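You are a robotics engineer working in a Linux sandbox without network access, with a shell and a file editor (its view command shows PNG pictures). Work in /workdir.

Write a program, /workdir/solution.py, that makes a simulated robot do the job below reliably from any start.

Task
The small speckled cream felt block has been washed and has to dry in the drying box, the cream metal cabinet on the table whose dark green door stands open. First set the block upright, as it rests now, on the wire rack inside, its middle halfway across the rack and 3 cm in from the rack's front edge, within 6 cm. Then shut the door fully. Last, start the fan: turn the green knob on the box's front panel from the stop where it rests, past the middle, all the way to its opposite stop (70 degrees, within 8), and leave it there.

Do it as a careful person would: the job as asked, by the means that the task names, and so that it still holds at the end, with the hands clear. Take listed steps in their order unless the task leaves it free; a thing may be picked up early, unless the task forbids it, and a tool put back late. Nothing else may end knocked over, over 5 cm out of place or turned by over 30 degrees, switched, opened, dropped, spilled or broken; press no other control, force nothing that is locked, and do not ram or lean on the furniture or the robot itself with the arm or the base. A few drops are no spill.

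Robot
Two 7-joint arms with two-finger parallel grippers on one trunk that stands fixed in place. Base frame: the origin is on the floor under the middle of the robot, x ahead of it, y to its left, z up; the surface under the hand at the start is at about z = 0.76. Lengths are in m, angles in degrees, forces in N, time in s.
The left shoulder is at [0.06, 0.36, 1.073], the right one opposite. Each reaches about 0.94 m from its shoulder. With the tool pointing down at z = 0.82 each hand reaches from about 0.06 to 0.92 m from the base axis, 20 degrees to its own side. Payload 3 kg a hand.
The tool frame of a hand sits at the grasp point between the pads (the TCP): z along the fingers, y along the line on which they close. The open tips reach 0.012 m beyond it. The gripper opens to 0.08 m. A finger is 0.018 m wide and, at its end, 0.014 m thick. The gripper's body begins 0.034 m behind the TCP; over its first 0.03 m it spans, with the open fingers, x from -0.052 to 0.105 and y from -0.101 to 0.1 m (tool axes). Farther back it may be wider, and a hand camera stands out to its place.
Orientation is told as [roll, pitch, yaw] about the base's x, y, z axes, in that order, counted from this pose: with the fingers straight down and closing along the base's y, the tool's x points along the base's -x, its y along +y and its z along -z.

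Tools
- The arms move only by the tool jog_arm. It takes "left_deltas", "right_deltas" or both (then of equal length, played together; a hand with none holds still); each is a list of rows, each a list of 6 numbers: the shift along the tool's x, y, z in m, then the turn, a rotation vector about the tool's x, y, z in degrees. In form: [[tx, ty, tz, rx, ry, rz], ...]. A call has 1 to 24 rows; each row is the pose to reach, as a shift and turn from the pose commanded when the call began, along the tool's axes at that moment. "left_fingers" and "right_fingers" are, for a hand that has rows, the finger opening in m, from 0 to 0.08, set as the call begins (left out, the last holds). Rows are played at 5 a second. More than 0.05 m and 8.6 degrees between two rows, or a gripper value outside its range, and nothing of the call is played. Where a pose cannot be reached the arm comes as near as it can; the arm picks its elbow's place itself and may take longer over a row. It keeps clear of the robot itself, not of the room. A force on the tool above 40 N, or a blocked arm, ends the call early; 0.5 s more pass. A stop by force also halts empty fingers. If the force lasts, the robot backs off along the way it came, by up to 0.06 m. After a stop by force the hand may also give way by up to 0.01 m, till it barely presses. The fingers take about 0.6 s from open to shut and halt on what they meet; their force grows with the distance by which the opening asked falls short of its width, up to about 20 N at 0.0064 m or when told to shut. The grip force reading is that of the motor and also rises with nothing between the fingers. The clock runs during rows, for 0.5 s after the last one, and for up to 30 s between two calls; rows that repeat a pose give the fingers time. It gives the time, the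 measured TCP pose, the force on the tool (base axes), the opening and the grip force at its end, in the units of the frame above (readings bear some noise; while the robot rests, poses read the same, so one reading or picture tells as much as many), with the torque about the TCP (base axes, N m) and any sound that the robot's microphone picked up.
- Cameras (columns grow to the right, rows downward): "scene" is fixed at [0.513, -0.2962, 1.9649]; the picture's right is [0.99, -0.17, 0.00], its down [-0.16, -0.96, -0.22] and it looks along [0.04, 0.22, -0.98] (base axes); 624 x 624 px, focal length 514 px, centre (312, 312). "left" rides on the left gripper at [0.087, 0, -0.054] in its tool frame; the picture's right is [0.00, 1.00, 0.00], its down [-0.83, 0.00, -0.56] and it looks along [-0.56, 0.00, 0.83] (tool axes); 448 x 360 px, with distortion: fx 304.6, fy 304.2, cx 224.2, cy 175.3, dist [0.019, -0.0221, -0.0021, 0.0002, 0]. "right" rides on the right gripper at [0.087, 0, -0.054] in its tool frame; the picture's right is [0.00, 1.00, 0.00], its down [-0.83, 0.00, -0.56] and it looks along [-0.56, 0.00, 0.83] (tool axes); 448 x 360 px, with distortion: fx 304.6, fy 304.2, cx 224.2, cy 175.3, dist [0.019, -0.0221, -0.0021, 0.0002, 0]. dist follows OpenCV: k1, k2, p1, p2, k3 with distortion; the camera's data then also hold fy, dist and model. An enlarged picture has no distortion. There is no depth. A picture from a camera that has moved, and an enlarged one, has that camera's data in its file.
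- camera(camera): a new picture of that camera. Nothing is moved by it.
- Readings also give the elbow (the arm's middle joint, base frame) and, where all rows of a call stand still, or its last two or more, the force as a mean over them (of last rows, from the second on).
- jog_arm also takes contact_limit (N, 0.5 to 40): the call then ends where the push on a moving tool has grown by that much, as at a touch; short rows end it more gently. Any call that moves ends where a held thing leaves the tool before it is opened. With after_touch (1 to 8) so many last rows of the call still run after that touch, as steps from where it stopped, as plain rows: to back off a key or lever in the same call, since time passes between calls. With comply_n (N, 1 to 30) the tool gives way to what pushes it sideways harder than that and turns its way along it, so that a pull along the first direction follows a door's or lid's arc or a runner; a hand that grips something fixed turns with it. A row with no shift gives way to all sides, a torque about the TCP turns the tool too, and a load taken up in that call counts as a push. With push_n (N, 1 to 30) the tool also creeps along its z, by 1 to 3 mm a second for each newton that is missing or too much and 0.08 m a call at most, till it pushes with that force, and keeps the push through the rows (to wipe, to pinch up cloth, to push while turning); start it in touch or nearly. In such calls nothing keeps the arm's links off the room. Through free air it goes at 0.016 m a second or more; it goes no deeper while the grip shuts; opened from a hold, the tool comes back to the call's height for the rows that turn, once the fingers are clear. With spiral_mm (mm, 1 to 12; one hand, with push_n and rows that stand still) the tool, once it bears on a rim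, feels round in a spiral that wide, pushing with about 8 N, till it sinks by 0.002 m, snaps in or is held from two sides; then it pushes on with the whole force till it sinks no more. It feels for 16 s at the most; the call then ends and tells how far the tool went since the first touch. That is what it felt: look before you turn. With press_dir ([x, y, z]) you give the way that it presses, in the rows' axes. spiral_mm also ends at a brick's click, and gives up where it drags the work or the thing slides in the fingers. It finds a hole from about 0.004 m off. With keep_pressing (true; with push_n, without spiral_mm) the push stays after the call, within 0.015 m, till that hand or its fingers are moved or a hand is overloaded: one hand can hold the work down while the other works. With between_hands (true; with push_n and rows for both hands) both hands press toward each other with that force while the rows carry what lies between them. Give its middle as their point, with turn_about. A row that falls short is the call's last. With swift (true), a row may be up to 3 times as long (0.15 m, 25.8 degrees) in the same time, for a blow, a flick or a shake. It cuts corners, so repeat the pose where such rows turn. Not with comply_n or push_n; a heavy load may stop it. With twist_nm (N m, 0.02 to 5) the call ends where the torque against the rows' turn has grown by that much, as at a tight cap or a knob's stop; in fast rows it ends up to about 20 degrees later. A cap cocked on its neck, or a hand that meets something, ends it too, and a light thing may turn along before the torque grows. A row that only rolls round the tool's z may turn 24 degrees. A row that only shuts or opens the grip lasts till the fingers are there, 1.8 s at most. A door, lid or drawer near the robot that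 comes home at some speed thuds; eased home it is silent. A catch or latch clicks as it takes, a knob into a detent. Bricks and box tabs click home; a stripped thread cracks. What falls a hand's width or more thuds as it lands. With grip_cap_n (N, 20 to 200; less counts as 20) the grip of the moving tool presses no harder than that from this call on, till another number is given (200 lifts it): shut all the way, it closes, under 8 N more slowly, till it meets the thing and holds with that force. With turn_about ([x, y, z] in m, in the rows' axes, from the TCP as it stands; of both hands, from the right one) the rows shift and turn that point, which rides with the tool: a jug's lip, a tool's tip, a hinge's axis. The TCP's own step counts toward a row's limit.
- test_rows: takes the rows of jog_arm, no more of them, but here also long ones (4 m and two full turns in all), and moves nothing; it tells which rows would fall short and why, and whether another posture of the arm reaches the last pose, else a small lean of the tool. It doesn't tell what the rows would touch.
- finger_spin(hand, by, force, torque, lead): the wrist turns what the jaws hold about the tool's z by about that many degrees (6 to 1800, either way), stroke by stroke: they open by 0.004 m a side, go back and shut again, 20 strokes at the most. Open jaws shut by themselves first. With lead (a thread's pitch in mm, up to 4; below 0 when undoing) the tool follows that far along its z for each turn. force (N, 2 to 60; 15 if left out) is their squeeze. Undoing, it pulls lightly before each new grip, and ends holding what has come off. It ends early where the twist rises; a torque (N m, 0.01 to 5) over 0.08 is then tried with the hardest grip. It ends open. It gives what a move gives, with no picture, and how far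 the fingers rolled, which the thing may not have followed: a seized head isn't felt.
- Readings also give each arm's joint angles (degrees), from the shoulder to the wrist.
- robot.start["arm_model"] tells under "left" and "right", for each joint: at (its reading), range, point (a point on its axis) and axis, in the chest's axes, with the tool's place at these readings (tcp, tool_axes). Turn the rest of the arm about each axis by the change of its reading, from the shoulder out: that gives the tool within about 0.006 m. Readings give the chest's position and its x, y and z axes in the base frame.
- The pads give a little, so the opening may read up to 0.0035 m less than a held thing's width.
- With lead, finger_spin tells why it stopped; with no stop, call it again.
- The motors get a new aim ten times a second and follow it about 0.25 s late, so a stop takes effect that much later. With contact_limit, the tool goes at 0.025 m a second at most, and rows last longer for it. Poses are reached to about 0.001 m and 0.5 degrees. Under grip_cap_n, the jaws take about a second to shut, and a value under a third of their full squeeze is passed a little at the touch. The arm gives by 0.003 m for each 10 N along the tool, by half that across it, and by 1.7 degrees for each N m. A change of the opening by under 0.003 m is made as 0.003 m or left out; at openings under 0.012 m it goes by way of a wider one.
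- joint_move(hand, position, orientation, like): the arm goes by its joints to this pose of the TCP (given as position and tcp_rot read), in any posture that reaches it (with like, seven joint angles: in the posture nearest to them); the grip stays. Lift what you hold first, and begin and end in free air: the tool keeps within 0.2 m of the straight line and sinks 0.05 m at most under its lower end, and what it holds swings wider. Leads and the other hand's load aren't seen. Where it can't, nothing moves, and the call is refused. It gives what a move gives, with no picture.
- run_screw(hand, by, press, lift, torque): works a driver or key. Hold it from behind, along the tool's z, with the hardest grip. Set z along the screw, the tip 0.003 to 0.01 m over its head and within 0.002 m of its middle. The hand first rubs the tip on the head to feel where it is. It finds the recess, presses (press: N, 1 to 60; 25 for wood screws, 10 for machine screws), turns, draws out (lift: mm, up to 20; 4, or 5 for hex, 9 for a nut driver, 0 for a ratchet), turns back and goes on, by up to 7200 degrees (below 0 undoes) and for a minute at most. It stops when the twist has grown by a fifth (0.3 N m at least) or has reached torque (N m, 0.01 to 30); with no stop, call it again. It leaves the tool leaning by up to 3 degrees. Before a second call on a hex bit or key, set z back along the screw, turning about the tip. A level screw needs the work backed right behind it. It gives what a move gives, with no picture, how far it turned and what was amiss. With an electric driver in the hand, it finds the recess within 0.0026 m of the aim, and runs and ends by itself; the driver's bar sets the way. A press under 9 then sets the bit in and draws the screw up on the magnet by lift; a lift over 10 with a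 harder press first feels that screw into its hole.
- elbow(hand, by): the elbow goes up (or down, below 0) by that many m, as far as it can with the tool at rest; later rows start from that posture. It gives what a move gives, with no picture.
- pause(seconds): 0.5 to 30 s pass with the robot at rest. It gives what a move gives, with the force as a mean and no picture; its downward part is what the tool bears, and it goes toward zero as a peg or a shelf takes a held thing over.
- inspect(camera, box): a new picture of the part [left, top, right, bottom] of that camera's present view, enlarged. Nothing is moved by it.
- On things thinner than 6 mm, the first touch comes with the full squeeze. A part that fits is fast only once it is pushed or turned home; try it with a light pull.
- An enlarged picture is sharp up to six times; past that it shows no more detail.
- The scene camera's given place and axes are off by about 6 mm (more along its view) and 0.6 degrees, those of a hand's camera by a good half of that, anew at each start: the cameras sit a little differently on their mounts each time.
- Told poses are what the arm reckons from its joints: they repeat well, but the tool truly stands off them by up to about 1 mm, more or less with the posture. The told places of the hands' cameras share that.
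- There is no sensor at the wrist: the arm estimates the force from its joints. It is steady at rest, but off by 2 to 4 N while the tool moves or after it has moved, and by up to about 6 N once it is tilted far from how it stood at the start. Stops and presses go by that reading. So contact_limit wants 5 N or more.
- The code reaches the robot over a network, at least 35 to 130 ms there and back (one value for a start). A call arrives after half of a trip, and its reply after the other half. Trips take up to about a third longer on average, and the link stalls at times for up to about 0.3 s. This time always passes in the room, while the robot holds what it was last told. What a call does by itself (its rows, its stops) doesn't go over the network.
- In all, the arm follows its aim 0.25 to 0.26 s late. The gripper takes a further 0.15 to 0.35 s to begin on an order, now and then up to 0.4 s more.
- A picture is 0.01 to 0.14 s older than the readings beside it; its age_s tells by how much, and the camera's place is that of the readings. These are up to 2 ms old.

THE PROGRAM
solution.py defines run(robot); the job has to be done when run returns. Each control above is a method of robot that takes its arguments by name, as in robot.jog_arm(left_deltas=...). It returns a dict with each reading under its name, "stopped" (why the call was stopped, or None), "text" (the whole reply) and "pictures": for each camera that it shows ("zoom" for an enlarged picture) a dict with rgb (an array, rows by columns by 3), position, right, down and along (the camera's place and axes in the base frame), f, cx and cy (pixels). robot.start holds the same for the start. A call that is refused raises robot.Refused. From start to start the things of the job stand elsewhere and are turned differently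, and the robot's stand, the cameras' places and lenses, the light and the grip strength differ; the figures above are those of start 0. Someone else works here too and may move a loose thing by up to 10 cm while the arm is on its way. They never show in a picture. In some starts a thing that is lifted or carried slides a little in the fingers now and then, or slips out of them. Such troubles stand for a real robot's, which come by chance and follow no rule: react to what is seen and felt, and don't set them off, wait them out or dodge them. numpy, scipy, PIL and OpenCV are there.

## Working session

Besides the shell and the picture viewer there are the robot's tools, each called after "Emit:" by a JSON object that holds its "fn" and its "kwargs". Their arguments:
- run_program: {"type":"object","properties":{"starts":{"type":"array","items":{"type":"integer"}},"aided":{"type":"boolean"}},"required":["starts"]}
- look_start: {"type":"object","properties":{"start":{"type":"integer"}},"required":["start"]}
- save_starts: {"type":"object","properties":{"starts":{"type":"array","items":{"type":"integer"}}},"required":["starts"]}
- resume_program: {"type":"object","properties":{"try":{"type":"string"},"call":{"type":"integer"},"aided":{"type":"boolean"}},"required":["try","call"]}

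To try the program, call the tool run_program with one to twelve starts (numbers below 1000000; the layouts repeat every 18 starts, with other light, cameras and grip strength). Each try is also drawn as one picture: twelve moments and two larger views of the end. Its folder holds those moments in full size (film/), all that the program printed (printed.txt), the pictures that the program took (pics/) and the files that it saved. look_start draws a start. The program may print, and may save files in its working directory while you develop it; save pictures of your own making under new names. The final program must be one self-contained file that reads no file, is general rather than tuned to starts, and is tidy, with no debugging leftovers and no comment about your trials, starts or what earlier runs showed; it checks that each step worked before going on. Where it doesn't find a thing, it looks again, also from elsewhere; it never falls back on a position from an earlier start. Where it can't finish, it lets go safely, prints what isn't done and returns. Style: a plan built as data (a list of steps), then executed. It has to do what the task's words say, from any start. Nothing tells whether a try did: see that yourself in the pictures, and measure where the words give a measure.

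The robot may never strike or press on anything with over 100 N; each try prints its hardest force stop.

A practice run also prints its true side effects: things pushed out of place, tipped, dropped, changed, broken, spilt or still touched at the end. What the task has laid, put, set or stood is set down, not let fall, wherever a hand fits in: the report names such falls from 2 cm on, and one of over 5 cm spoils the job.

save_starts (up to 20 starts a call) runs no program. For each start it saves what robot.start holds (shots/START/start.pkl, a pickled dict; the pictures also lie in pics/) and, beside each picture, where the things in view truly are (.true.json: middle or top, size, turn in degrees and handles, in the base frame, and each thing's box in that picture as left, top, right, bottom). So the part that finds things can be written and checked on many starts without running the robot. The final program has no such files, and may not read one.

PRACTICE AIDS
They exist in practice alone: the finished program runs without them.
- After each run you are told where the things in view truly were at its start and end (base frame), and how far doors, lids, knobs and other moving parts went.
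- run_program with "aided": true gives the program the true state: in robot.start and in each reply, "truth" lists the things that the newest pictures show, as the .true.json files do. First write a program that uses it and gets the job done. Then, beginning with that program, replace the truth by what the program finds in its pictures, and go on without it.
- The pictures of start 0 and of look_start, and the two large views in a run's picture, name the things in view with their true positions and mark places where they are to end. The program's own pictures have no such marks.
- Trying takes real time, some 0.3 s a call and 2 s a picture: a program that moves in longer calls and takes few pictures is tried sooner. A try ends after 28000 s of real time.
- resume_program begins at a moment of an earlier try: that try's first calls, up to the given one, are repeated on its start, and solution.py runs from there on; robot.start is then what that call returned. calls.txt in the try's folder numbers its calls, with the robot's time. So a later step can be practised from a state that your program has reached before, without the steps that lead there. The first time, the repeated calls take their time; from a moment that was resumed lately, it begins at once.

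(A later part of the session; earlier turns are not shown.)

```bash
cd /workdir/dev/src; cat 10_head.py 20_view.py 25_box.py
```

```text
"""Dry the felt block: set it on the rack of the drying box, shut the door, start the fan.

Lengths are in m, angles in degrees. The box's frame has its origin on the table under the
door's hinge, x into the box, y to the left and z up.
"""
from collections import namedtuple
from itertools import product

import cv2
import numpy as np
from scipy.optimize import least_squares, minimize
from scipy.spatial.transform import Rotation

TABLE_Z = 0.76
TRAVEL_Z = TABLE_Z + 0.33           # a hand at this height passes over everything on the table
UP = np.array([0.0, 0.0, 1.0])
FINGERS_DOWN = np.diag([-1.0, 1.0, -1.0])
OPEN = 0.08
TOUCH_N = 8

BLOCK_SIZE = (0.05, 0.04, 0.028)
RACK_HEIGHT = 0.042
RACK_GOAL = (0.064, -0.138)         # halfway across the rack, 3 cm in from its front edge
KNOB_Y, KNOB_Z = -0.322, 0.08
KNOB_FACE_X = -0.011
KNOB_WIDTH, KNOB_DEPTH = 0.031, 0.007
KNOB_STOP = 35                      # each stop lies this far from the middle

# Solids as (lowest corner, highest corner): the box's walls in its own frame, the door's parts
# in the door's frame (along the door from the hinge, outward, up), open fingers in the tool frame.
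WALLS = [((0.014, -0.368, 0.228), (0.294, 0.002, 0.240)),
         ((0.014, -0.008, 0.012), (0.294, 0.002, 0.240)),
         ((0.014, -0.368, 0.012), (0.294, -0.268, 0.240))]
BODY = ((0.014, -0.3675, 0.0135), (0.295, 0.003, 0.2395))
DOOR_BARS = [((-0.002, -0.0085, 0.008), (0.274, -0.0025, 0.042)),
             ((-0.002, -0.0085, 0.211), (0.274, -0.0025, 0.239)),
             ((-0.002, -0.0085, 0.008), (0.025, -0.0025, 0.239)),
             ((0.237, -0.0085, 0.008), (0.274, -0.0025, 0.239))]
HANDLE = ((0.248, 0.0, 0.05), (0.260, 0.042, 0.20))
DOOR_PARTS = [((0.0, -0.012, 0.016), (0.274, 0.0, 0.238)), HANDLE]
FINGERS = [((-0.013, 0.037, -0.04), (0.013, 0.072, 0.014)),
           ((-0.013, -0.072, -0.04), (0.013, -0.037, 0.014))]

# Spheres (x, y, z, radius) in the tool frame that cover fingers, gripper, camera and wrist.
HAND = np.array([(0, y, z, 0.014) for y in (-0.045, 0.045) for z in (0.0, -0.02)]
                + [(0, y, z, 0.021) for y in np.linspace(-0.082, 0.082, 7) for z in (-0.053, -0.09)]
                + [(-0.04, 0, z, 0.017) for z in (-0.055, -0.075)]
                + [(0.094, 0, -0.066, 0.024)]
                + [(0, 0, z, 0.05) for z in (-0.13, -0.17, -0.21, -0.25)])

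Pose = namedtuple("Pose", "place axes")
Block = namedtuple("Block", "centre yaw size")


class Setback(Exception):
    """A step has not worked."""


class Collision(Setback):
    """A move through what should be free air has been stopped."""


# ---------------------------------------------------------------------------------- geometry

def wrap(angle, period=360):
    return (angle + period / 2) % period - period / 2


def spin(axis, angle):
    return Rotation.from_euler(axis, angle, degrees=True).as_matrix()


def tool_axes(heading, tilt=0, roll=0):
    """Fingers leaning by tilt toward heading; the camera trails at roll 0 and leads at 180."""
    return spin("z", heading) @ spin("y", -tilt) @ FINGERS_DOWN @ spin("z", roll)


def heading_of(axes):
    return np.degrees(np.arctan2(-axes[0, 1], axes[1, 1]))


def turn_between(a, b):
    """The rotation vector from axes a to axes b, told in a."""
    return Rotation.from_matrix(a.T @ b).as_rotvec(degrees=True)


def shifted(pose, by):
    return Pose(pose.place + by, pose.axes)


def at_height(pose, z):
    return shifted(pose, UP * (z - pose.place[2]))


def backed(pose, distance):
    return shifted(pose, -distance * pose.axes[:, 2])


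def between(a, b, step, turn):
    """Evenly spaced poses from a (left out) to b."""
    rotation = turn_between(a.axes, b.axes)
    count = int(max(np.linalg.norm(b.place - a.place) / step, np.linalg.norm(rotation) / turn)) + 1
    return [Pose(a.place + (b.place - a.place) * t,
                 a.axes @ Rotation.from_rotvec(rotation * t, degrees=True).as_matrix())
            for t in np.arange(1, count + 1) / count]


def hand_spheres(pose):
    return pose.place + HAND[:, :3] @ pose.axes.T


def door_axes(angle):
    """Columns: along the door, outward and up, in the box's frame."""
    s, c = np.sin(np.radians(angle)), np.cos(np.radians(angle))
    return np.array([[-s, -c, 0], [-c, s, 0], [0, 0, 1]])


def distance_to(points, solids):
    return np.min([np.linalg.norm(points - np.clip(points, low, high), axis=1)
                   for low, high in solids], axis=0)


class Box(namedtuple("Box", "x y yaw door")):
    """Where the drying box stands and how far its door is open."""

    def point(self, local):
        return np.asarray(local) @ spin("z", self.yaw).T + (self.x, self.y, TABLE_Z)

    def local(self, point):
        return (np.asarray(point) - (self.x, self.y, TABLE_Z)) @ spin("z", self.yaw)

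    def pose(self, local, heading=0, tilt=0, roll=0):
        return Pose(self.point(local), tool_axes(self.yaw + heading, tilt, roll))

    def holds(self, point, margin=0.0):
        x, y, _ = self.local(point)
        return 0.014 - margin < x < 0.294 and -0.268 < y < -0.008

    def clearance(self, pose):
        """The least gap between a hand at this pose and the box or its door."""
        points = self.local(hand_spheres(pose))
        gaps = np.minimum(distance_to(points, WALLS),
                          distance_to(points @ door_axes(self.door), DOOR_PARTS))
        return np.min(gaps - HAND[:, 3])


# ----------------------------------------------------------------------------------- pictures

class View:
    """A picture, as maps of lightness and warmth, and the camera that took it."""

    def __init__(self, picture, tool=None):
        self.tool = tool
        self.place = np.array(picture["position"], float)
        self.axes = np.array([picture[name] for name in ("right", "down", "along")], float).T
        self.focus = np.array([picture["f"], picture.get("fy") or picture["f"]])
        self.centre = np.array([picture["cx"], picture["cy"]])
        self.lens = np.zeros(5) if picture.get("dist") is None else picture["dist"]
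        self.mount = np.zeros(6)
        logs = np.log(np.asarray(picture["rgb"], np.float32) + 8)
        self.light = logs.mean(axis=2)
        self.warmth = logs[..., 0] - logs[..., 2]

    def pixels(self, points):
        """Where points appear, allowing for the shift and turn of the camera on its mount."""
        local = (points - self.place) @ self.axes - self.mount[:3]
        local = local @ Rotation.from_rotvec(self.mount[3:], degrees=True).as_matrix()
        x, y = np.moveaxis(np.clip(local[..., :2] / np.maximum(local[..., 2:], 1e-6), -1.2, 1.2), -1, 0)
        k1, k2, p1, p2, k3 = self.lens
        r = x * x + y * y
        gain = 1 + r * (k1 + r * (k2 + r * k3)) + 2 * (p1 * y + p2 * x)
        return self.centre + self.focus * np.stack([x * gain + p2 * r, y * gain + p1 * r], axis=-1)

    def fingers_hide(self, points):
        if self.tool is None:
            return np.zeros(points.shape[:-1], bool)
        place, axes = self.tool
        return hidden((points - place) @ axes, (self.place - place) @ axes, FINGERS)


def sample(image, pixels):
    """The image's values at a 2-D array of pixels, NaN outside it."""
    return cv2.remap(image, pixels.astype(np.float32), None, cv2.INTER_LINEAR, borderValue=np.nan)


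def level_grid(low, high, z, cell):
    """Points on a level plane; rows run along y and columns along x."""
    x, y = np.meshgrid(np.arange(low[0], high[0], cell), np.arange(low[1], high[1], cell))
    return np.stack([x, y, np.full_like(x, z)], axis=-1)


def disc(across):
    return cv2.getStructuringElement(cv2.MORPH_ELLIPSE, (int(across) | 1,) * 2)


def hidden(points, eye, solids):
    """Whether a solid lies on the line from the eye to each point."""
    rays = points - eye + 1e-9
    result = np.zeros(points.shape[:-1], bool)
    for low, high in solids:
        a, b = (low - eye) / rays, (high - eye) / rays
        enter, leave = np.minimum(a, b).max(axis=-1), np.maximum(a, b).min(axis=-1)
        result |= (enter < np.minimum(leave, 0.98)) & (leave > 0)
    return result


# ------------------------------------------------------------------------ finding the cabinet

SEARCH_LOW, SEARCH_HIGH = np.array([0.1, -1.1]), np.array([1.55, 0.9])
MOUNT_ERROR = np.array([0.003] * 3 + [0.35] * 3)

# Points on the outline of a solid: their places, steps along the edge, steps to its darker side,
# and whether they turn with the door.
Outline = namedtuple("Outline", "points along darkward on_door")
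# Outline points with the pixels where their edges were found, and those edges' normals and strengths.
Match = namedtuple("Match", "view points on_door pixels normals strengths")
# The box and the right camera's mounting error, fitted to matches, each with its door angle.
Survey = namedtuple("Survey", "box mount matches")


def spot_cabinet(view):
    """The box's rough place, or None: a frame of dark bars hinged beside a light, even top."""
    cell, reach = 0.005, 100
    usual, layers = np.median(view.light), {}
    for z in (0.028, 0.08, 0.13, 0.18, 0.226, 0.24):
        light = sample(view.light, view.pixels(level_grid(SEARCH_LOW, SEARCH_HIGH, TABLE_Z + z, cell)))
        seen = np.isfinite(light)
        light[~seen] = usual
        dark = np.clip(cv2.morphologyEx(light, cv2.MORPH_BLACKHAT, disc(11)) / 0.6, 0, 1)
        layers[z] = cv2.GaussianBlur(dark * seen, (0, 0), 1)
    rough = cv2.morphologyEx(light, cv2.MORPH_GRADIENT, disc(5))
    layers["top"] = np.where(seen, (rough < 0.05) & (light > usual - 0.1), 0.5).astype(np.float32)

    def mean_at(layer, offsets):
        rows, columns = layers[layer].shape
        shifts = reach + np.round(np.asarray(offsets)[:, :2] / cell).astype(int)
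        return np.mean([layers[layer][j:j + rows - 2 * reach, i:i + columns - 2 * reach] for i, j in shifts], axis=0)

    def door_score(angle):
        def dark(z, alongs):
            return mean_at(z, [door_axes(angle) @ (along, -0.006, 0) for along in alongs])
        rails = sum(dark(z, np.linspace(0.01, 0.265, 18)) for z in (0.028, 0.226))
        stiles = sum(dark(z, (0.012, 0.256)) for z in (0.08, 0.13, 0.18)) / 3
        return rails + stiles - dark(0.226, (0.29, 0.30)) / 2

    top = np.array(list(product((0.04, 0.08, 0.12, 0.16), np.linspace(-0.34, -0.025, 8), [0])))
    doors = {angle: door_score(angle) for angle in range(20, 150, 2)}
    best_score, best = 2.8, None
    for yaw in range(-30, 31, 2):
        turn = spin("z", yaw).T
        body = mean_at("top", top @ turn) + mean_at(0.08, [(-0.005, KNOB_Y, 0)] @ turn) / 2
        for door in range(50, 112, 2):
            score = body + doors[door - yaw]
            if score.max() > best_score:
                j, i = np.unravel_index(score.argmax(), score.shape)
                best_score, best = score.max(), Box(*(SEARCH_LOW + cell * (reach + np.array([i, j]))), yaw, door)
    return best


def cuboid_outline(solid, eye, darkward, spacing):
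    """Rows of an Outline for the edges that bound a solid; darkward is 1 if it is dark, else -1."""
    low, high = np.array(solid)
    rows = []
    for axis, sides in product(range(3), product((-1, 1), repeat=2)):
        along = np.eye(3)[axis]
        outward = np.insert(sides, axis, 0)
        corner = np.where(outward > 0, high, low)
        if np.sum((eye - corner) * outward > 0) == 1:
            for t in np.arange(spacing / 2, (high - low)[axis] - 0.004, spacing):
                rows.append((corner + t * along, along, -darkward * outward))
    return rows


def knob_outline(eye):
    rows = []
    for angle in range(0, 360, 10):
        _, along, outward = spin("x", angle).T
        point = (KNOB_FACE_X, KNOB_Y, KNOB_Z) + KNOB_WIDTH / 2 * outward
        if (eye - point) @ outward > 0:
            point[0] += KNOB_DEPTH
        rows.append((point, along, -outward))
    return rows


def on_box(box, points, on_door):
    """Base-frame places of points given in the box's frame or, if on_door, in the door's."""
    return box.point(np.where(on_door[:, None], points @ door_axes(box.door).T, points))


def visible_outline(view, box):
    eye, door = box.local(view.place), door_axes(box.door)
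    fixed = cuboid_outline(BODY, eye, -1, 0.01) + knob_outline(eye)
    turning = [row for bar in DOOR_BARS for row in cuboid_outline(bar, eye @ door, 1, 0.01)]
    on_door = np.arange(len(fixed + turning)) >= len(fixed)
    points, along, darkward = np.array(fixed + turning).transpose(1, 0, 2)
    beside = on_box(box, points - 0.002 * darkward * np.where(on_door, 1, -1)[:, None], on_door)
    local = box.local(beside)
    free = ~(hidden(local @ door, eye @ door, DOOR_BARS + [HANDLE]) | hidden(local, eye, [BODY])
             | view.fingers_hide(beside))
    return Outline(points[free], along[free], darkward[free], on_door[free])


def match_outline(view, box, reach):
    """For points of the box's outline, the sharpest edge of the right sense within reach (m)."""
    points, along, darkward, on_door = visible_outline(view, box)
    places = on_box(box, points, on_door)
    pixels = view.pixels(places)
    tangents, aside = (view.pixels(on_box(box, points + 0.001 * step, on_door)) - pixels for step in (along, darkward))
    normals = tangents[:, ::-1] * (1, -1) / (np.linalg.norm(tangents, axis=1, keepdims=True) + 1e-9)
    normals *= np.sign(np.sum(normals * aside, axis=1, keepdims=True))
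    limits = 2 + reach * view.focus[0] / np.linalg.norm(places - view.place, axis=1)
    steps = np.arange(-np.ceil(limits.max()) - 1, limits.max() + 1.5, 0.5)
    grey = cv2.GaussianBlur(np.exp(view.light), (0, 0), 0.8)
    profiles = sample(grey, pixels[:, None] + steps[:, None] * normals[:, None])
    drops = np.nan_to_num(profiles[:, :-4] - profiles[:, 4:]) * np.maximum(0, 1 - (steps[2:-2] / limits[:, None]) ** 4)
    strengths = drops.max(axis=1) / grey.mean()
    found = strengths > 0.05
    pixels = pixels + steps[2:-2][drops.argmax(axis=1), None] * normals
    return Match(view, points[found], on_door[found], pixels[found], normals[found], strengths[found])


def misses(match, box, mount):
    """How far, in pixels, the matched edges lie from the box's outline."""
    match.view.mount = mount
    pixels = match.view.pixels(on_box(box, match.points, match.on_door))
    return np.sum((match.pixels - pixels) * match.normals, axis=1)


def adjust(survey, matches, doubt):
    """The survey fitted to its earlier matches and these; doubt is the door angle's uncertainty."""
    def misfit(values):
        box, mount = Box(*values[:4]), values[4:]
        pixels = np.concatenate([misses(match, box, mount) for match in matches]
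                                + [misses(match, box._replace(door=door), mount) for match, door in survey.matches])
        return np.r_[np.sign(pixels) * np.sqrt(np.log1p(pixels ** 2)) / 3,
                     mount / MOUNT_ERROR, (box.door - survey.box.door) / doubt]

    values = least_squares(misfit, np.r_[survey.box, survey.mount],
                           x_scale=np.r_[0.003, 0.003, 0.5, 0.5, MOUNT_ERROR]).x
    return survey._replace(box=Box(*values[:4]), mount=values[4:])


def refine(survey, views, reach, doubt, least):
    """The survey with these views taken in, or None unless each shows so many outline points."""
    for reach in np.geomspace(reach, 0.003, 4):
        for view in views:
            view.mount = survey.mount
        matches = [match_outline(view, survey.box, reach) for view in views]
        survey = adjust(survey, matches, doubt)
    if any(np.sum(np.abs(misses(match, survey.box, survey.mount)) < 1.5) < least for match in matches):
        return None
    return survey._replace(matches=survey.matches + [(match, survey.box.door) for match in matches])


def best_door_angle(view, box):
    """The angle at which the door's outline lies on the clearest edges, or None if there are few."""
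    def evidence(angle):
        match = match_outline(view, box._replace(door=angle), 0)
        return np.minimum(match.strengths[match.on_door], 0.3).sum()

    rough = max(np.arange(0, 112, 1.5), key=evidence)
    angle = max(np.maximum(0, rough + np.arange(-1, 1.1, 0.25)), key=evidence)
    return angle if evidence(angle) > 14 else None
```

```bash
cd /workdir/dev/src; cat 27_block.py 30_eyes.py
```

```text
# -------------------------------------------------------------------------- finding the block

REACHABLE_LOW, REACHABLE_HIGH = np.array([0.15, -0.85]), np.array([1.1, 0.8])
STANCES = [BLOCK_SIZE, (0.05, 0.028, 0.04), (0.04, 0.028, 0.05)]
CORNERS = np.array(list(product((-0.5, 0.5), repeat=3)))
ROUNDING = 0.002                    # rounded edges make the block's outline this much smaller
FELT_RISE = 0.22                    # how much warmer the felt is than what it rests on


def warmth_map(view, grid):
    warmth = sample(cv2.GaussianBlur(view.warmth, (0, 0), 0.6), view.pixels(grid))
    seen = np.isfinite(warmth) & ~view.fingers_hide(grid)
    warmth[~seen] = np.median(view.warmth)
    return warmth, seen


def warm_spots(view, z):
    """Small places on a level plane that are warmer in colour than all round, and by how much."""
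    grid = level_grid(REACHABLE_LOW, REACHABLE_HIGH, z, 0.003)
    warmth = cv2.blur(warmth_map(view, grid)[0], (3, 3))
    rise = cv2.morphologyEx(warmth, cv2.MORPH_TOPHAT, disc(23))
    rise = cv2.GaussianBlur(cv2.erode(rise, disc(5)), (0, 0), 2)
    peaks = (rise == cv2.dilate(rise, disc(17))) & (rise > 0.3 * FELT_RISE) & (rise < 2 * FELT_RISE)
    return list(zip(grid[peaks], rise[peaks]))


class Patch:
    """A level square round a warm spot, each cell rated 1 (speckled felt) to -1, or 0 if unseen."""

    CELL, HALF = 0.0007, 0.07

    def __init__(self, view, spot):
        self.eye, self.spot = view.place + view.axes @ view.mount[:3], spot
        grid = level_grid(spot - self.HALF, spot + self.HALF, spot[2], self.CELL)
        warmth, seen = warmth_map(view, grid)
        warmth = cv2.GaussianBlur(warmth, (0, 0), 0.7)
        radius = np.linalg.norm(grid - spot, axis=-1)
        core, around = radius < 0.013, np.median(warmth[radius > 0.04])
        ground = cv2.morphologyEx(warmth, cv2.MORPH_OPEN, disc(13))
        filled = cv2.morphologyEx(warmth, cv2.MORPH_CLOSE, disc(9))
        contrast = np.percentile((warmth - ground)[core], 90)
        speckles = (warmth - ground > 0.45 * contrast).astype(np.uint8)
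        count = cv2.connectedComponents(speckles * (radius < 0.025))[0] - 1
        self.speckled = contrast > 0.09 and count >= 8 and 0.08 < warmth[core].mean() - around < 0.45
        felt = np.clip(5 * ((filled - around) / max(np.median(filled[core]) - around, 0.05) - 0.35), -1, 1)
        felt[(cv2.dilate(speckles, disc(11)) == 0) | (ground > np.median(ground[core]) + 0.25)] = -1
        self.felt = (felt * seen).astype(np.float32)

    def cover(self, block):
        """The share of each cell that the block would hide."""
        corners = (CORNERS * np.subtract(block.size, ROUNDING)) @ spin("z", block.yaw).T + block.centre - self.eye
        corners = self.eye + corners * (self.spot[2] - self.eye[2]) / corners[:, 2:]
        cells = (corners - self.spot + self.HALF)[:, :2] / self.CELL
        mask = np.zeros(self.felt.shape, np.uint8)
        cv2.fillConvexPoly(mask, cv2.convexHull(np.round(16 * cells).astype(np.int32)), 255, cv2.LINE_AA, 4)
        return mask.astype(np.float32) / 255

    def fit(self, size, foot, yaws=range(0, 180, 15)):
        """How much felt a block of this stance and underside height can cover, and that block."""
        z = foot + size[2] / 2
        x, y, _ = self.eye + (self.spot - self.eye) * (z - self.eye[2]) / (self.spot[2] - self.eye[2])

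        def block(values):
            return Block(np.array([x + values[0] / 1000, y + values[1] / 1000, z]), values[2], size)

        def loss(values):
            return -np.vdot(self.cover(block(values)), self.felt)

        start = min(product((-8, 0, 8), (-8, 0, 8), yaws), key=loss)
        simplex = start + np.vstack([np.zeros(3), np.diag([3, 3, 8])])
        best = minimize(loss, start, method="Nelder-Mead",
                        options={"initial_simplex": simplex, "xatol": 0.3, "fatol": 5})
        return -best.fun, block(best.x)

    def confirms(self, block):
        """Whether the felt fills the block's outline and ends there."""
        inside = self.cover(block) > 0.5
        ring = (cv2.dilate(inside.astype(np.uint8), disc(21)) > 0) & ~inside
        return inside.any() and self.felt[inside].mean() > 0.55 and np.mean(self.felt[ring] > 0) < 0.4


# --------------------------------------------------------------------------------------- eyes

class Eyes:
    """Takes the pictures and answers the job's questions from them."""

    def __init__(self, robot):
        self.robot, self.survey = robot, None

    def look(self, arm=None, window=None):
        """A view from an arm's camera or the scene camera, enlarged if a window is given."""
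        camera = arm.side if arm else "scene"
        if window is None:
            picture = self.robot.camera(camera=camera)["pictures"][camera]
        else:
            picture = self.robot.inspect(camera=camera, box=window)["pictures"]["zoom"]
        view = View(picture, arm and arm.pose)
        if camera == "right" and self.survey:
            view.mount = self.survey.mount
        return view

    def close_up(self, arm, view, spot):
        """The view itself if it is fine enough to show speckles at the spot, else an enlarged one."""
        scale = view.focus[0] / np.linalg.norm(spot - view.place)
        if scale > 1400:
            return view
        size = np.array(view.light.shape[::-1])
        half = size / 2 * np.clip(0.17 * scale / size.min(), 1 / 6, 0.6)
        middle = np.clip(view.pixels(spot), half, size - half)
        return self.look(arm, np.round(np.r_[middle - half, middle + half]).astype(int).tolist())

    def spot_box(self, arm=None):
        box = spot_cabinet(self.look(arm))
        self.survey = box and Survey(box, np.zeros(6), [])
        return box is not None

    def measure_box(self, views, reach, doubt=0.3, least=25):
        """Fit the box to new views, in which it lies within reach of where it is thought to be."""
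        survey = refine(self.survey, views, reach, doubt, least)
        self.survey = survey or self.survey
        return survey is not None

    def door_angle(self, view):
        angle = best_door_angle(view, self.survey.box)
        if angle is None:
            raise Setback("the door cannot be made out")
        self.survey = self.survey._replace(box=self.survey.box._replace(door=angle))
        return angle

    def find_block(self, arm, last):
        """The block as that camera sees it now, or None. Spots near its last place come first."""
        view, box = self.look(arm), self.survey.box

        def doubt(candidate):
            spot, rise, _ = candidate
            return abs(rise - FELT_RISE) + (min(np.linalg.norm(spot - last.centre), 0.25) if last else 0)

        spots = [(spot, rise, foot) for foot in (TABLE_Z, TABLE_Z + RACK_HEIGHT)
                 for spot, rise in warm_spots(view, foot + 0.021)
                 if (box.holds(spot, 0.01) if foot > TABLE_Z else not box.holds(spot, -0.01))]
        for spot, _, foot in sorted(spots, key=doubt)[:7]:
            patch = Patch(self.close_up(arm, view, spot), spot)
            if patch.speckled:
                likely = last.size if last else BLOCK_SIZE
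                _, block = max((patch.fit(size, foot) for size in STANCES),
                               key=lambda fit: fit[0] * (1.06 if fit[1].size == likely else 1))
                if patch.confirms(block):
                    return block
        return None

    def held_block_foot(self, arm):
        """The height of the held block's underside, from how large it looks; 0 if it is not seen."""
        view, (place, axes) = self.look(arm), arm.pose
        spots = [spot for spot, _ in warm_spots(view, place[2] + 0.005) if np.linalg.norm(spot - place) < 0.045]
        patches = [patch for patch in (Patch(view, spot) for spot in spots) if patch.speckled]
        if not patches:
            return 0
        yaw = heading_of(axes) + 90 * (arm.held_width > np.mean(BLOCK_SIZE[:2]))
        feet = place[2] - np.arange(0.008, 0.052, 0.003)
        return max(feet, key=lambda foot: patches[0].fit(BLOCK_SIZE, foot, [yaw])[0])

    def knob_angle(self, view):
        """The angle of the white bar on the knob's face, clockwise from up."""
        if not self.measure_box([view], 0.005):
            raise Setback("the knob cannot be made out")
        right, up = np.meshgrid(*[np.linspace(-0.015, 0.015, 101)] * 2)
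        face = np.stack([np.full_like(up, KNOB_FACE_X), KNOB_Y - right, KNOB_Z + up], axis=-1)
        light = sample(view.light, view.pixels(self.survey.box.point(face)))
        on_face = np.hypot(right, up) < 0.0135
        plain, brightest = np.percentile(light[on_face], (50, 98))
        if not brightest - plain > 0.4:
            raise Setback("the knob's pointer is not to be seen")
        _, labels, stats, _ = cv2.connectedComponentsWithStats(
            (on_face & (light > (plain + brightest) / 2)).astype(np.uint8))
        bar = labels == 1 + stats[1:, cv2.CC_STAT_AREA].argmax()
        (across, both), (_, upward) = np.cov(right[bar], up[bar])
        return np.degrees(np.arctan2(2 * both, upward - across)) / 2
```

```bash
cd /workdir/dev/src; cat 40_arm.py 60_plan.py 90_harness.py
```

```text
# -------------------------------------------------------------------------------------- arms

class Arm:
    """One arm with its hand and camera. Every move raises Setback unless it ends as asked."""

    def __init__(self, robot, side, readings):
        self.robot, self.side, self.readings = robot, side, readings
        self.sign = 1 if side == "right" else -1
        self.held_width = None
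        model, chest = robot.start["arm_model"][side], np.array(robot.start["chest position"])
        self.model_joints = np.array(model["at"])
        self.limits = np.array(model["range"]).T
        self.pivots = chest + model["point"]
        self.shafts = np.array([a / np.linalg.norm(a) for a in np.array(model["axis"])])
        self.model_tool = Pose(chest + model["tcp"], np.array(model["tool_axes"]).T)
        self.shoulder = self.pivots[1]

    def read(self, name):
        return np.array(self.readings[f"{self.side}_{name}"])

    @property
    def pose(self):
        return Pose(self.read("position"), spin("xyz", self.read("tcp_rot")) @ FINGERS_DOWN)

    def forward(self, joints):
        """The tool's pose and the elbow's place at these joint angles."""
        turns = Rotation.from_rotvec(self.shafts * (joints - self.model_joints)[:, None], degrees=True)
        axes, shift, places = np.eye(3), np.zeros(3), []
        for pivot, turn in zip(self.pivots, turns.as_matrix()):
            places.append(axes @ pivot + shift)
            axes = axes @ turn
            shift = places[-1] - axes @ pivot
        return Pose(axes @ self.model_tool.place + shift, axes @ self.model_tool.axes), places[3]

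    def solve(self, pose, seed, keep):
        """Joint angles that reach the pose, with the joints in keep near the seed, or None."""
        low, high = self.limits
        seed = np.clip(seed, low + 2, high - 2)

        def misfit(joints):
            tool, _ = self.forward(joints)
            near_limit = np.maximum(0, 8 - np.minimum(joints - low, high - joints))
            return np.r_[300 * (tool.place - pose.place), 1.7 * turn_between(pose.axes, tool.axes),
                         0.02 * near_limit, 0.004 * (joints - seed)[list(keep)]]

        fit = least_squares(misfit, seed, bounds=(low + 1, high - 1), max_nfev=60)
        return fit.x if np.linalg.norm(fit.fun[:6]) < 0.5 else None

    def bearing(self, place):
        offset = place - self.shoulder
        return np.degrees(np.arctan2(offset[1], offset[0]))

    def reach(self, place):
        return np.linalg.norm((place - self.shoulder)[:2])

    def elbow_up(self, pose):
        """The plain posture for a pose with the fingers more or less down, or None."""
        bearing = self.bearing(pose.place)
        wrist = wrap(self.sign * (bearing - heading_of(pose.axes)) + 45) - 45
        return self.solve(pose, [self.sign * bearing, 25, 0, 105, 0, 50, wrist], keep=[2])

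    def jog(self, rows, fingers=None, **options):
        """Play rows and tell whether they ran to their end."""
        if fingers is not None:
            options[f"{self.side}_fingers"] = float(fingers)
        options[f"{self.side}_deltas"] = np.asarray(rows, float).tolist()
        self.readings.update(self.robot.jog_arm(**options))
        stopped = self.readings["stopped"]
        if self.held_width is not None:
            if stopped:
                self.readings.update(self.robot.pause(seconds=0.5))
            if abs(self.read("opening") - self.held_width) > 0.005:
                self.held_width = None
                raise Setback("the block has slipped out of the fingers")
        return not stopped

    def check_arrival(self, goal):
        if (np.linalg.norm(self.pose.place - goal.place) > 0.01
                or np.linalg.norm(turn_between(self.pose.axes, goal.axes)) > 5):
            raise Setback(f"the {self.side} hand has fallen short")

    def follow(self, *goals, step=0.03, turn=7, rows=24, **options):
        """Go along straight lines through the goals; False if the hand was stopped on the way."""
        way = [pose for a, b in zip((self.pose,) + goals, goals) for pose in between(a, b, step, turn)]
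        for first in range(0, len(way), rows):
            here, part = self.pose, way[first:first + rows]
            if not self.jog([np.r_[(pose.place - here.place) @ here.axes, turn_between(here.axes, pose.axes)]
                             for pose in part], **options):
                return False
            self.check_arrival(part[-1])
        return True

    def move(self, *goals, **options):
        if not self.follow(*goals, **options):
            raise Collision(f"the {self.side} hand has met something")

    def touch(self, goal, force=TOUCH_N, step=0.008):
        """Creep toward the goal and tell whether something was touched."""
        return not self.follow(goal, step=step, contact_limit=force)

    def swing(self, goal, posture):
        """Go through free air by the joints."""
        angles = Rotation.from_matrix(goal.axes @ FINGERS_DOWN).as_euler("xyz", degrees=True)
        self.readings.update(self.robot.joint_move(
            hand=self.side, position=goal.place.tolist(), orientation=angles.tolist(),
            like=posture.tolist()))
        if self.readings["stopped"]:
            raise Collision(f"the {self.side} arm has met something")
        self.check_arrival(goal)

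    def set_fingers(self, opening):
        self.held_width = None
        self.jog(np.zeros((1, 6)), fingers=opening)
        return self.read("opening")


# ---------------------------------------------------------------------------------- the plan

# A step is left out if its "unless" holds. After a setback the plan goes on at "back_to".
Step = namedtuple("Step", "name action unless back_to tries")

PLAN = [
    Step("find the drying box", Job.find_box, None, "find the drying box", 3),
    Step("find the block", Job.find_block, None, "find the block", 3),
    Step("pass the block to the right arm", Job.relay_block, Job.block_in_reach, "find the block", 8),
    Step("bring the block to the box", Job.stage_block, Job.block_at_mouth, "find the block", 8),
    Step("stand the block upright", Job.tip_block_upright, Job.block_upright, "find the block", 4),
    Step("aim at the block", Job.aim_at_block, None, "find the block", 5),
    Step("set the block on the rack", Job.load_block, Job.block_placed, "aim at the block", 10),
    Step("shut the door", Job.shut_door, None, "shut the door", 3),
    Step("face the knob", Job.face_knob, None, "face the knob", 2),
    Step("turn the knob to its far stop", Job.turn_knob, None, "turn the knob to its far stop", 4),
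    Step("take the hand clear", Job.leave_knob, None, "take the hand clear", 2),
]
MOST_COLLISIONS = 2


def run(robot):
    job = Job(robot)
    names = [step.name for step in PLAN]
    setbacks = dict.fromkeys(names, 0)
    index = collisions = 0
    while index < len(PLAN):
        step = PLAN[index]
        try:
            if not (step.unless and step.unless(job)):
                step.action(job)
            index += 1
        except (Setback, robot.Refused) as reason:
            print(f"Could not {step.name}: {reason}.")
            setbacks[step.name] += 1
            collisions += isinstance(reason, Collision)
            if setbacks[step.name] >= step.tries or collisions >= MOST_COLLISIONS:
                job.let_go()
                print("Not done: " + "; ".join(names[index:]) + ".")
                return
            index = names.index(step.back_to)
    print("The block is on the rack, the door is shut and the knob is at its far stop.")


# ======================= development harness =======================
import pickle as _pickle, sys as _sys, time as _time
class Spy:
    def __init__(s, robot):
        s.r = robot; s.start = robot.start; s.Refused = robot.Refused; s.T = {}; s.fresh = {}; s.log = []; s.n = 0; s.last = dict(robot.start)
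        s.up(robot.start)
    def up(s, o):
        if o.get('truth') is not None and o.get('pictures'):
            s.fresh = {t['name']: t for t in o['truth']}; s.T.update(s.fresh)
    def __getattr__(s, name):
        def call(**kw):
            f = _sys._getframe(1); tags = []
            while f is not None:
                if isinstance(f.f_locals.get('self'), Job): tags.append('%s:%d' % (f.f_code.co_name, f.f_lineno))
                f = f.f_back
            tag = '<'.join(tags[:2])
            s.n += 1
            o = getattr(s.r, name)(**kw); s.up(o)
            rec = dict(n=s.n, tag=tag, call=name, kw={k: v for k, v in kw.items() if 'deltas' not in k}, truth=o.get('truth'))
            if name in ('jog_arm', 'joint_move'):
                s.last = o
                h = kw.get('hand') or ('left' if 'left_deltas' in kw else 'right')
                extra = [l[:70] for l in o['text'].split('\n') if not l.startswith(('left_', 'right_', 'chest', 'time', 'right joints', 'left joints'))]
                rec.update(hand=h, q=o[h + '_joint angles'], line='%3d %-34s %s t=%.0f %s %s %s F%s op %.4f %s' % (s.n, tag, name[:3], o['time_s'], h[0], np.round(o[h + '_position'], 3), np.round(o[h + '_joint angles']).astype(int), o[h + '_force'], o[h + '_opening'], extra or ''))
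            elif name == 'pause':
                s.last = o; rec.update(line='%3d pause op %s %s' % (s.n, o['left_opening'], o['right_opening']))
            else:
                rec.update(line='%3d %-34s %s %s' % (s.n, tag, name, kw), pose={h: (s.last[h + '_position'], s.last[h + '_tcp_rot'], s.last[h + '_opening']) for h in ('left', 'right')})
            s.log.append(rec); s.save()
            return o
        return call
    def say(s, *a):
        s.log.append(dict(n=s.n, call='say', line='      ' + ' '.join(str(x) for x in a)))
    def save(s):
        _pickle.dump(s.log, open('log.pkl', 'wb')); open('log.txt', 'w').write('\n'.join(r['line'] for r in s.log) + '\n')
def _watch(name, tell):
    inner = getattr(Eyes, name)
    def outer(self, *a, **k):
        r = inner(self, *a, **k); self.robot.say('EYES', name, tell(self, r, self.robot.T)); return r
    setattr(Eyes, name, outer)
def _blk(e, r, T):
    b = e.robot.fresh.get('felt block')
    if r is None: return 'None (truth %s)' % (b and (b['centre'], b['tilt']))
    return '%s yaw %.0f %s local %s' % (r.centre.round(3), r.yaw, '' if r.size == BLOCK_SIZE else r.size, e.survey.box.local(r.centre).round(3)) + ('' if b is None else ' ERR %s %.0f tilt %s' % ((1000 * (r.centre - b['centre'])).round(), wrap(r.yaw - b['yaw'], 180), b['tilt']))
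def _box(e, r, T):
    if not e.survey: return str(r)
    d = T.get('drying box door'); n = [int((np.abs(misses(m, e.survey.box, e.survey.mount)) < 1.5).sum()) for m, _ in e.survey.matches[-1:]]
    return '%s %s n%s mount %s' % (r, np.round(e.survey.box, 3).tolist(), n, (e.survey.mount * ([1000] * 3 + [1] * 3)).round(1).tolist()) + ('' if d is None else ' ERR %s' % (np.subtract(e.survey.box, (*d['pivot'][:2], 0, d['now'])) * (1000, 1000, 1, 1)).round(1).tolist())
_watch('find_block', _blk); _watch('spot_box', _box); _watch('measure_box', _box)
_watch('held_block_foot', lambda e, r, T: '%.3f truth %s' % (r, T.get('felt block', {}).get('foot_top_z')))
_watch('knob_angle', lambda e, r, T: '%.1f truth %s' % (r, T.get('drying box knob', {}).get('now')))
_watch('door_angle', lambda e, r, T: '%.1f truth %s' % (r, T.get('drying box door', {}).get('now')))
_run = run
def run(robot):
    global SPY, print
    SPY = Spy(robot); t = _time.process_time()
    import builtins
    def print(*a):
        SPY.say('PRINT', *a); builtins.print('[%d]' % SPY.n, *a)
    try: _run(SPY)
    finally:
        SPY.save(); builtins.print('calls', SPY.n, 'sim time', SPY.last['time_s'], 'cpu %.0f' % (_time.process_time() - t))
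```

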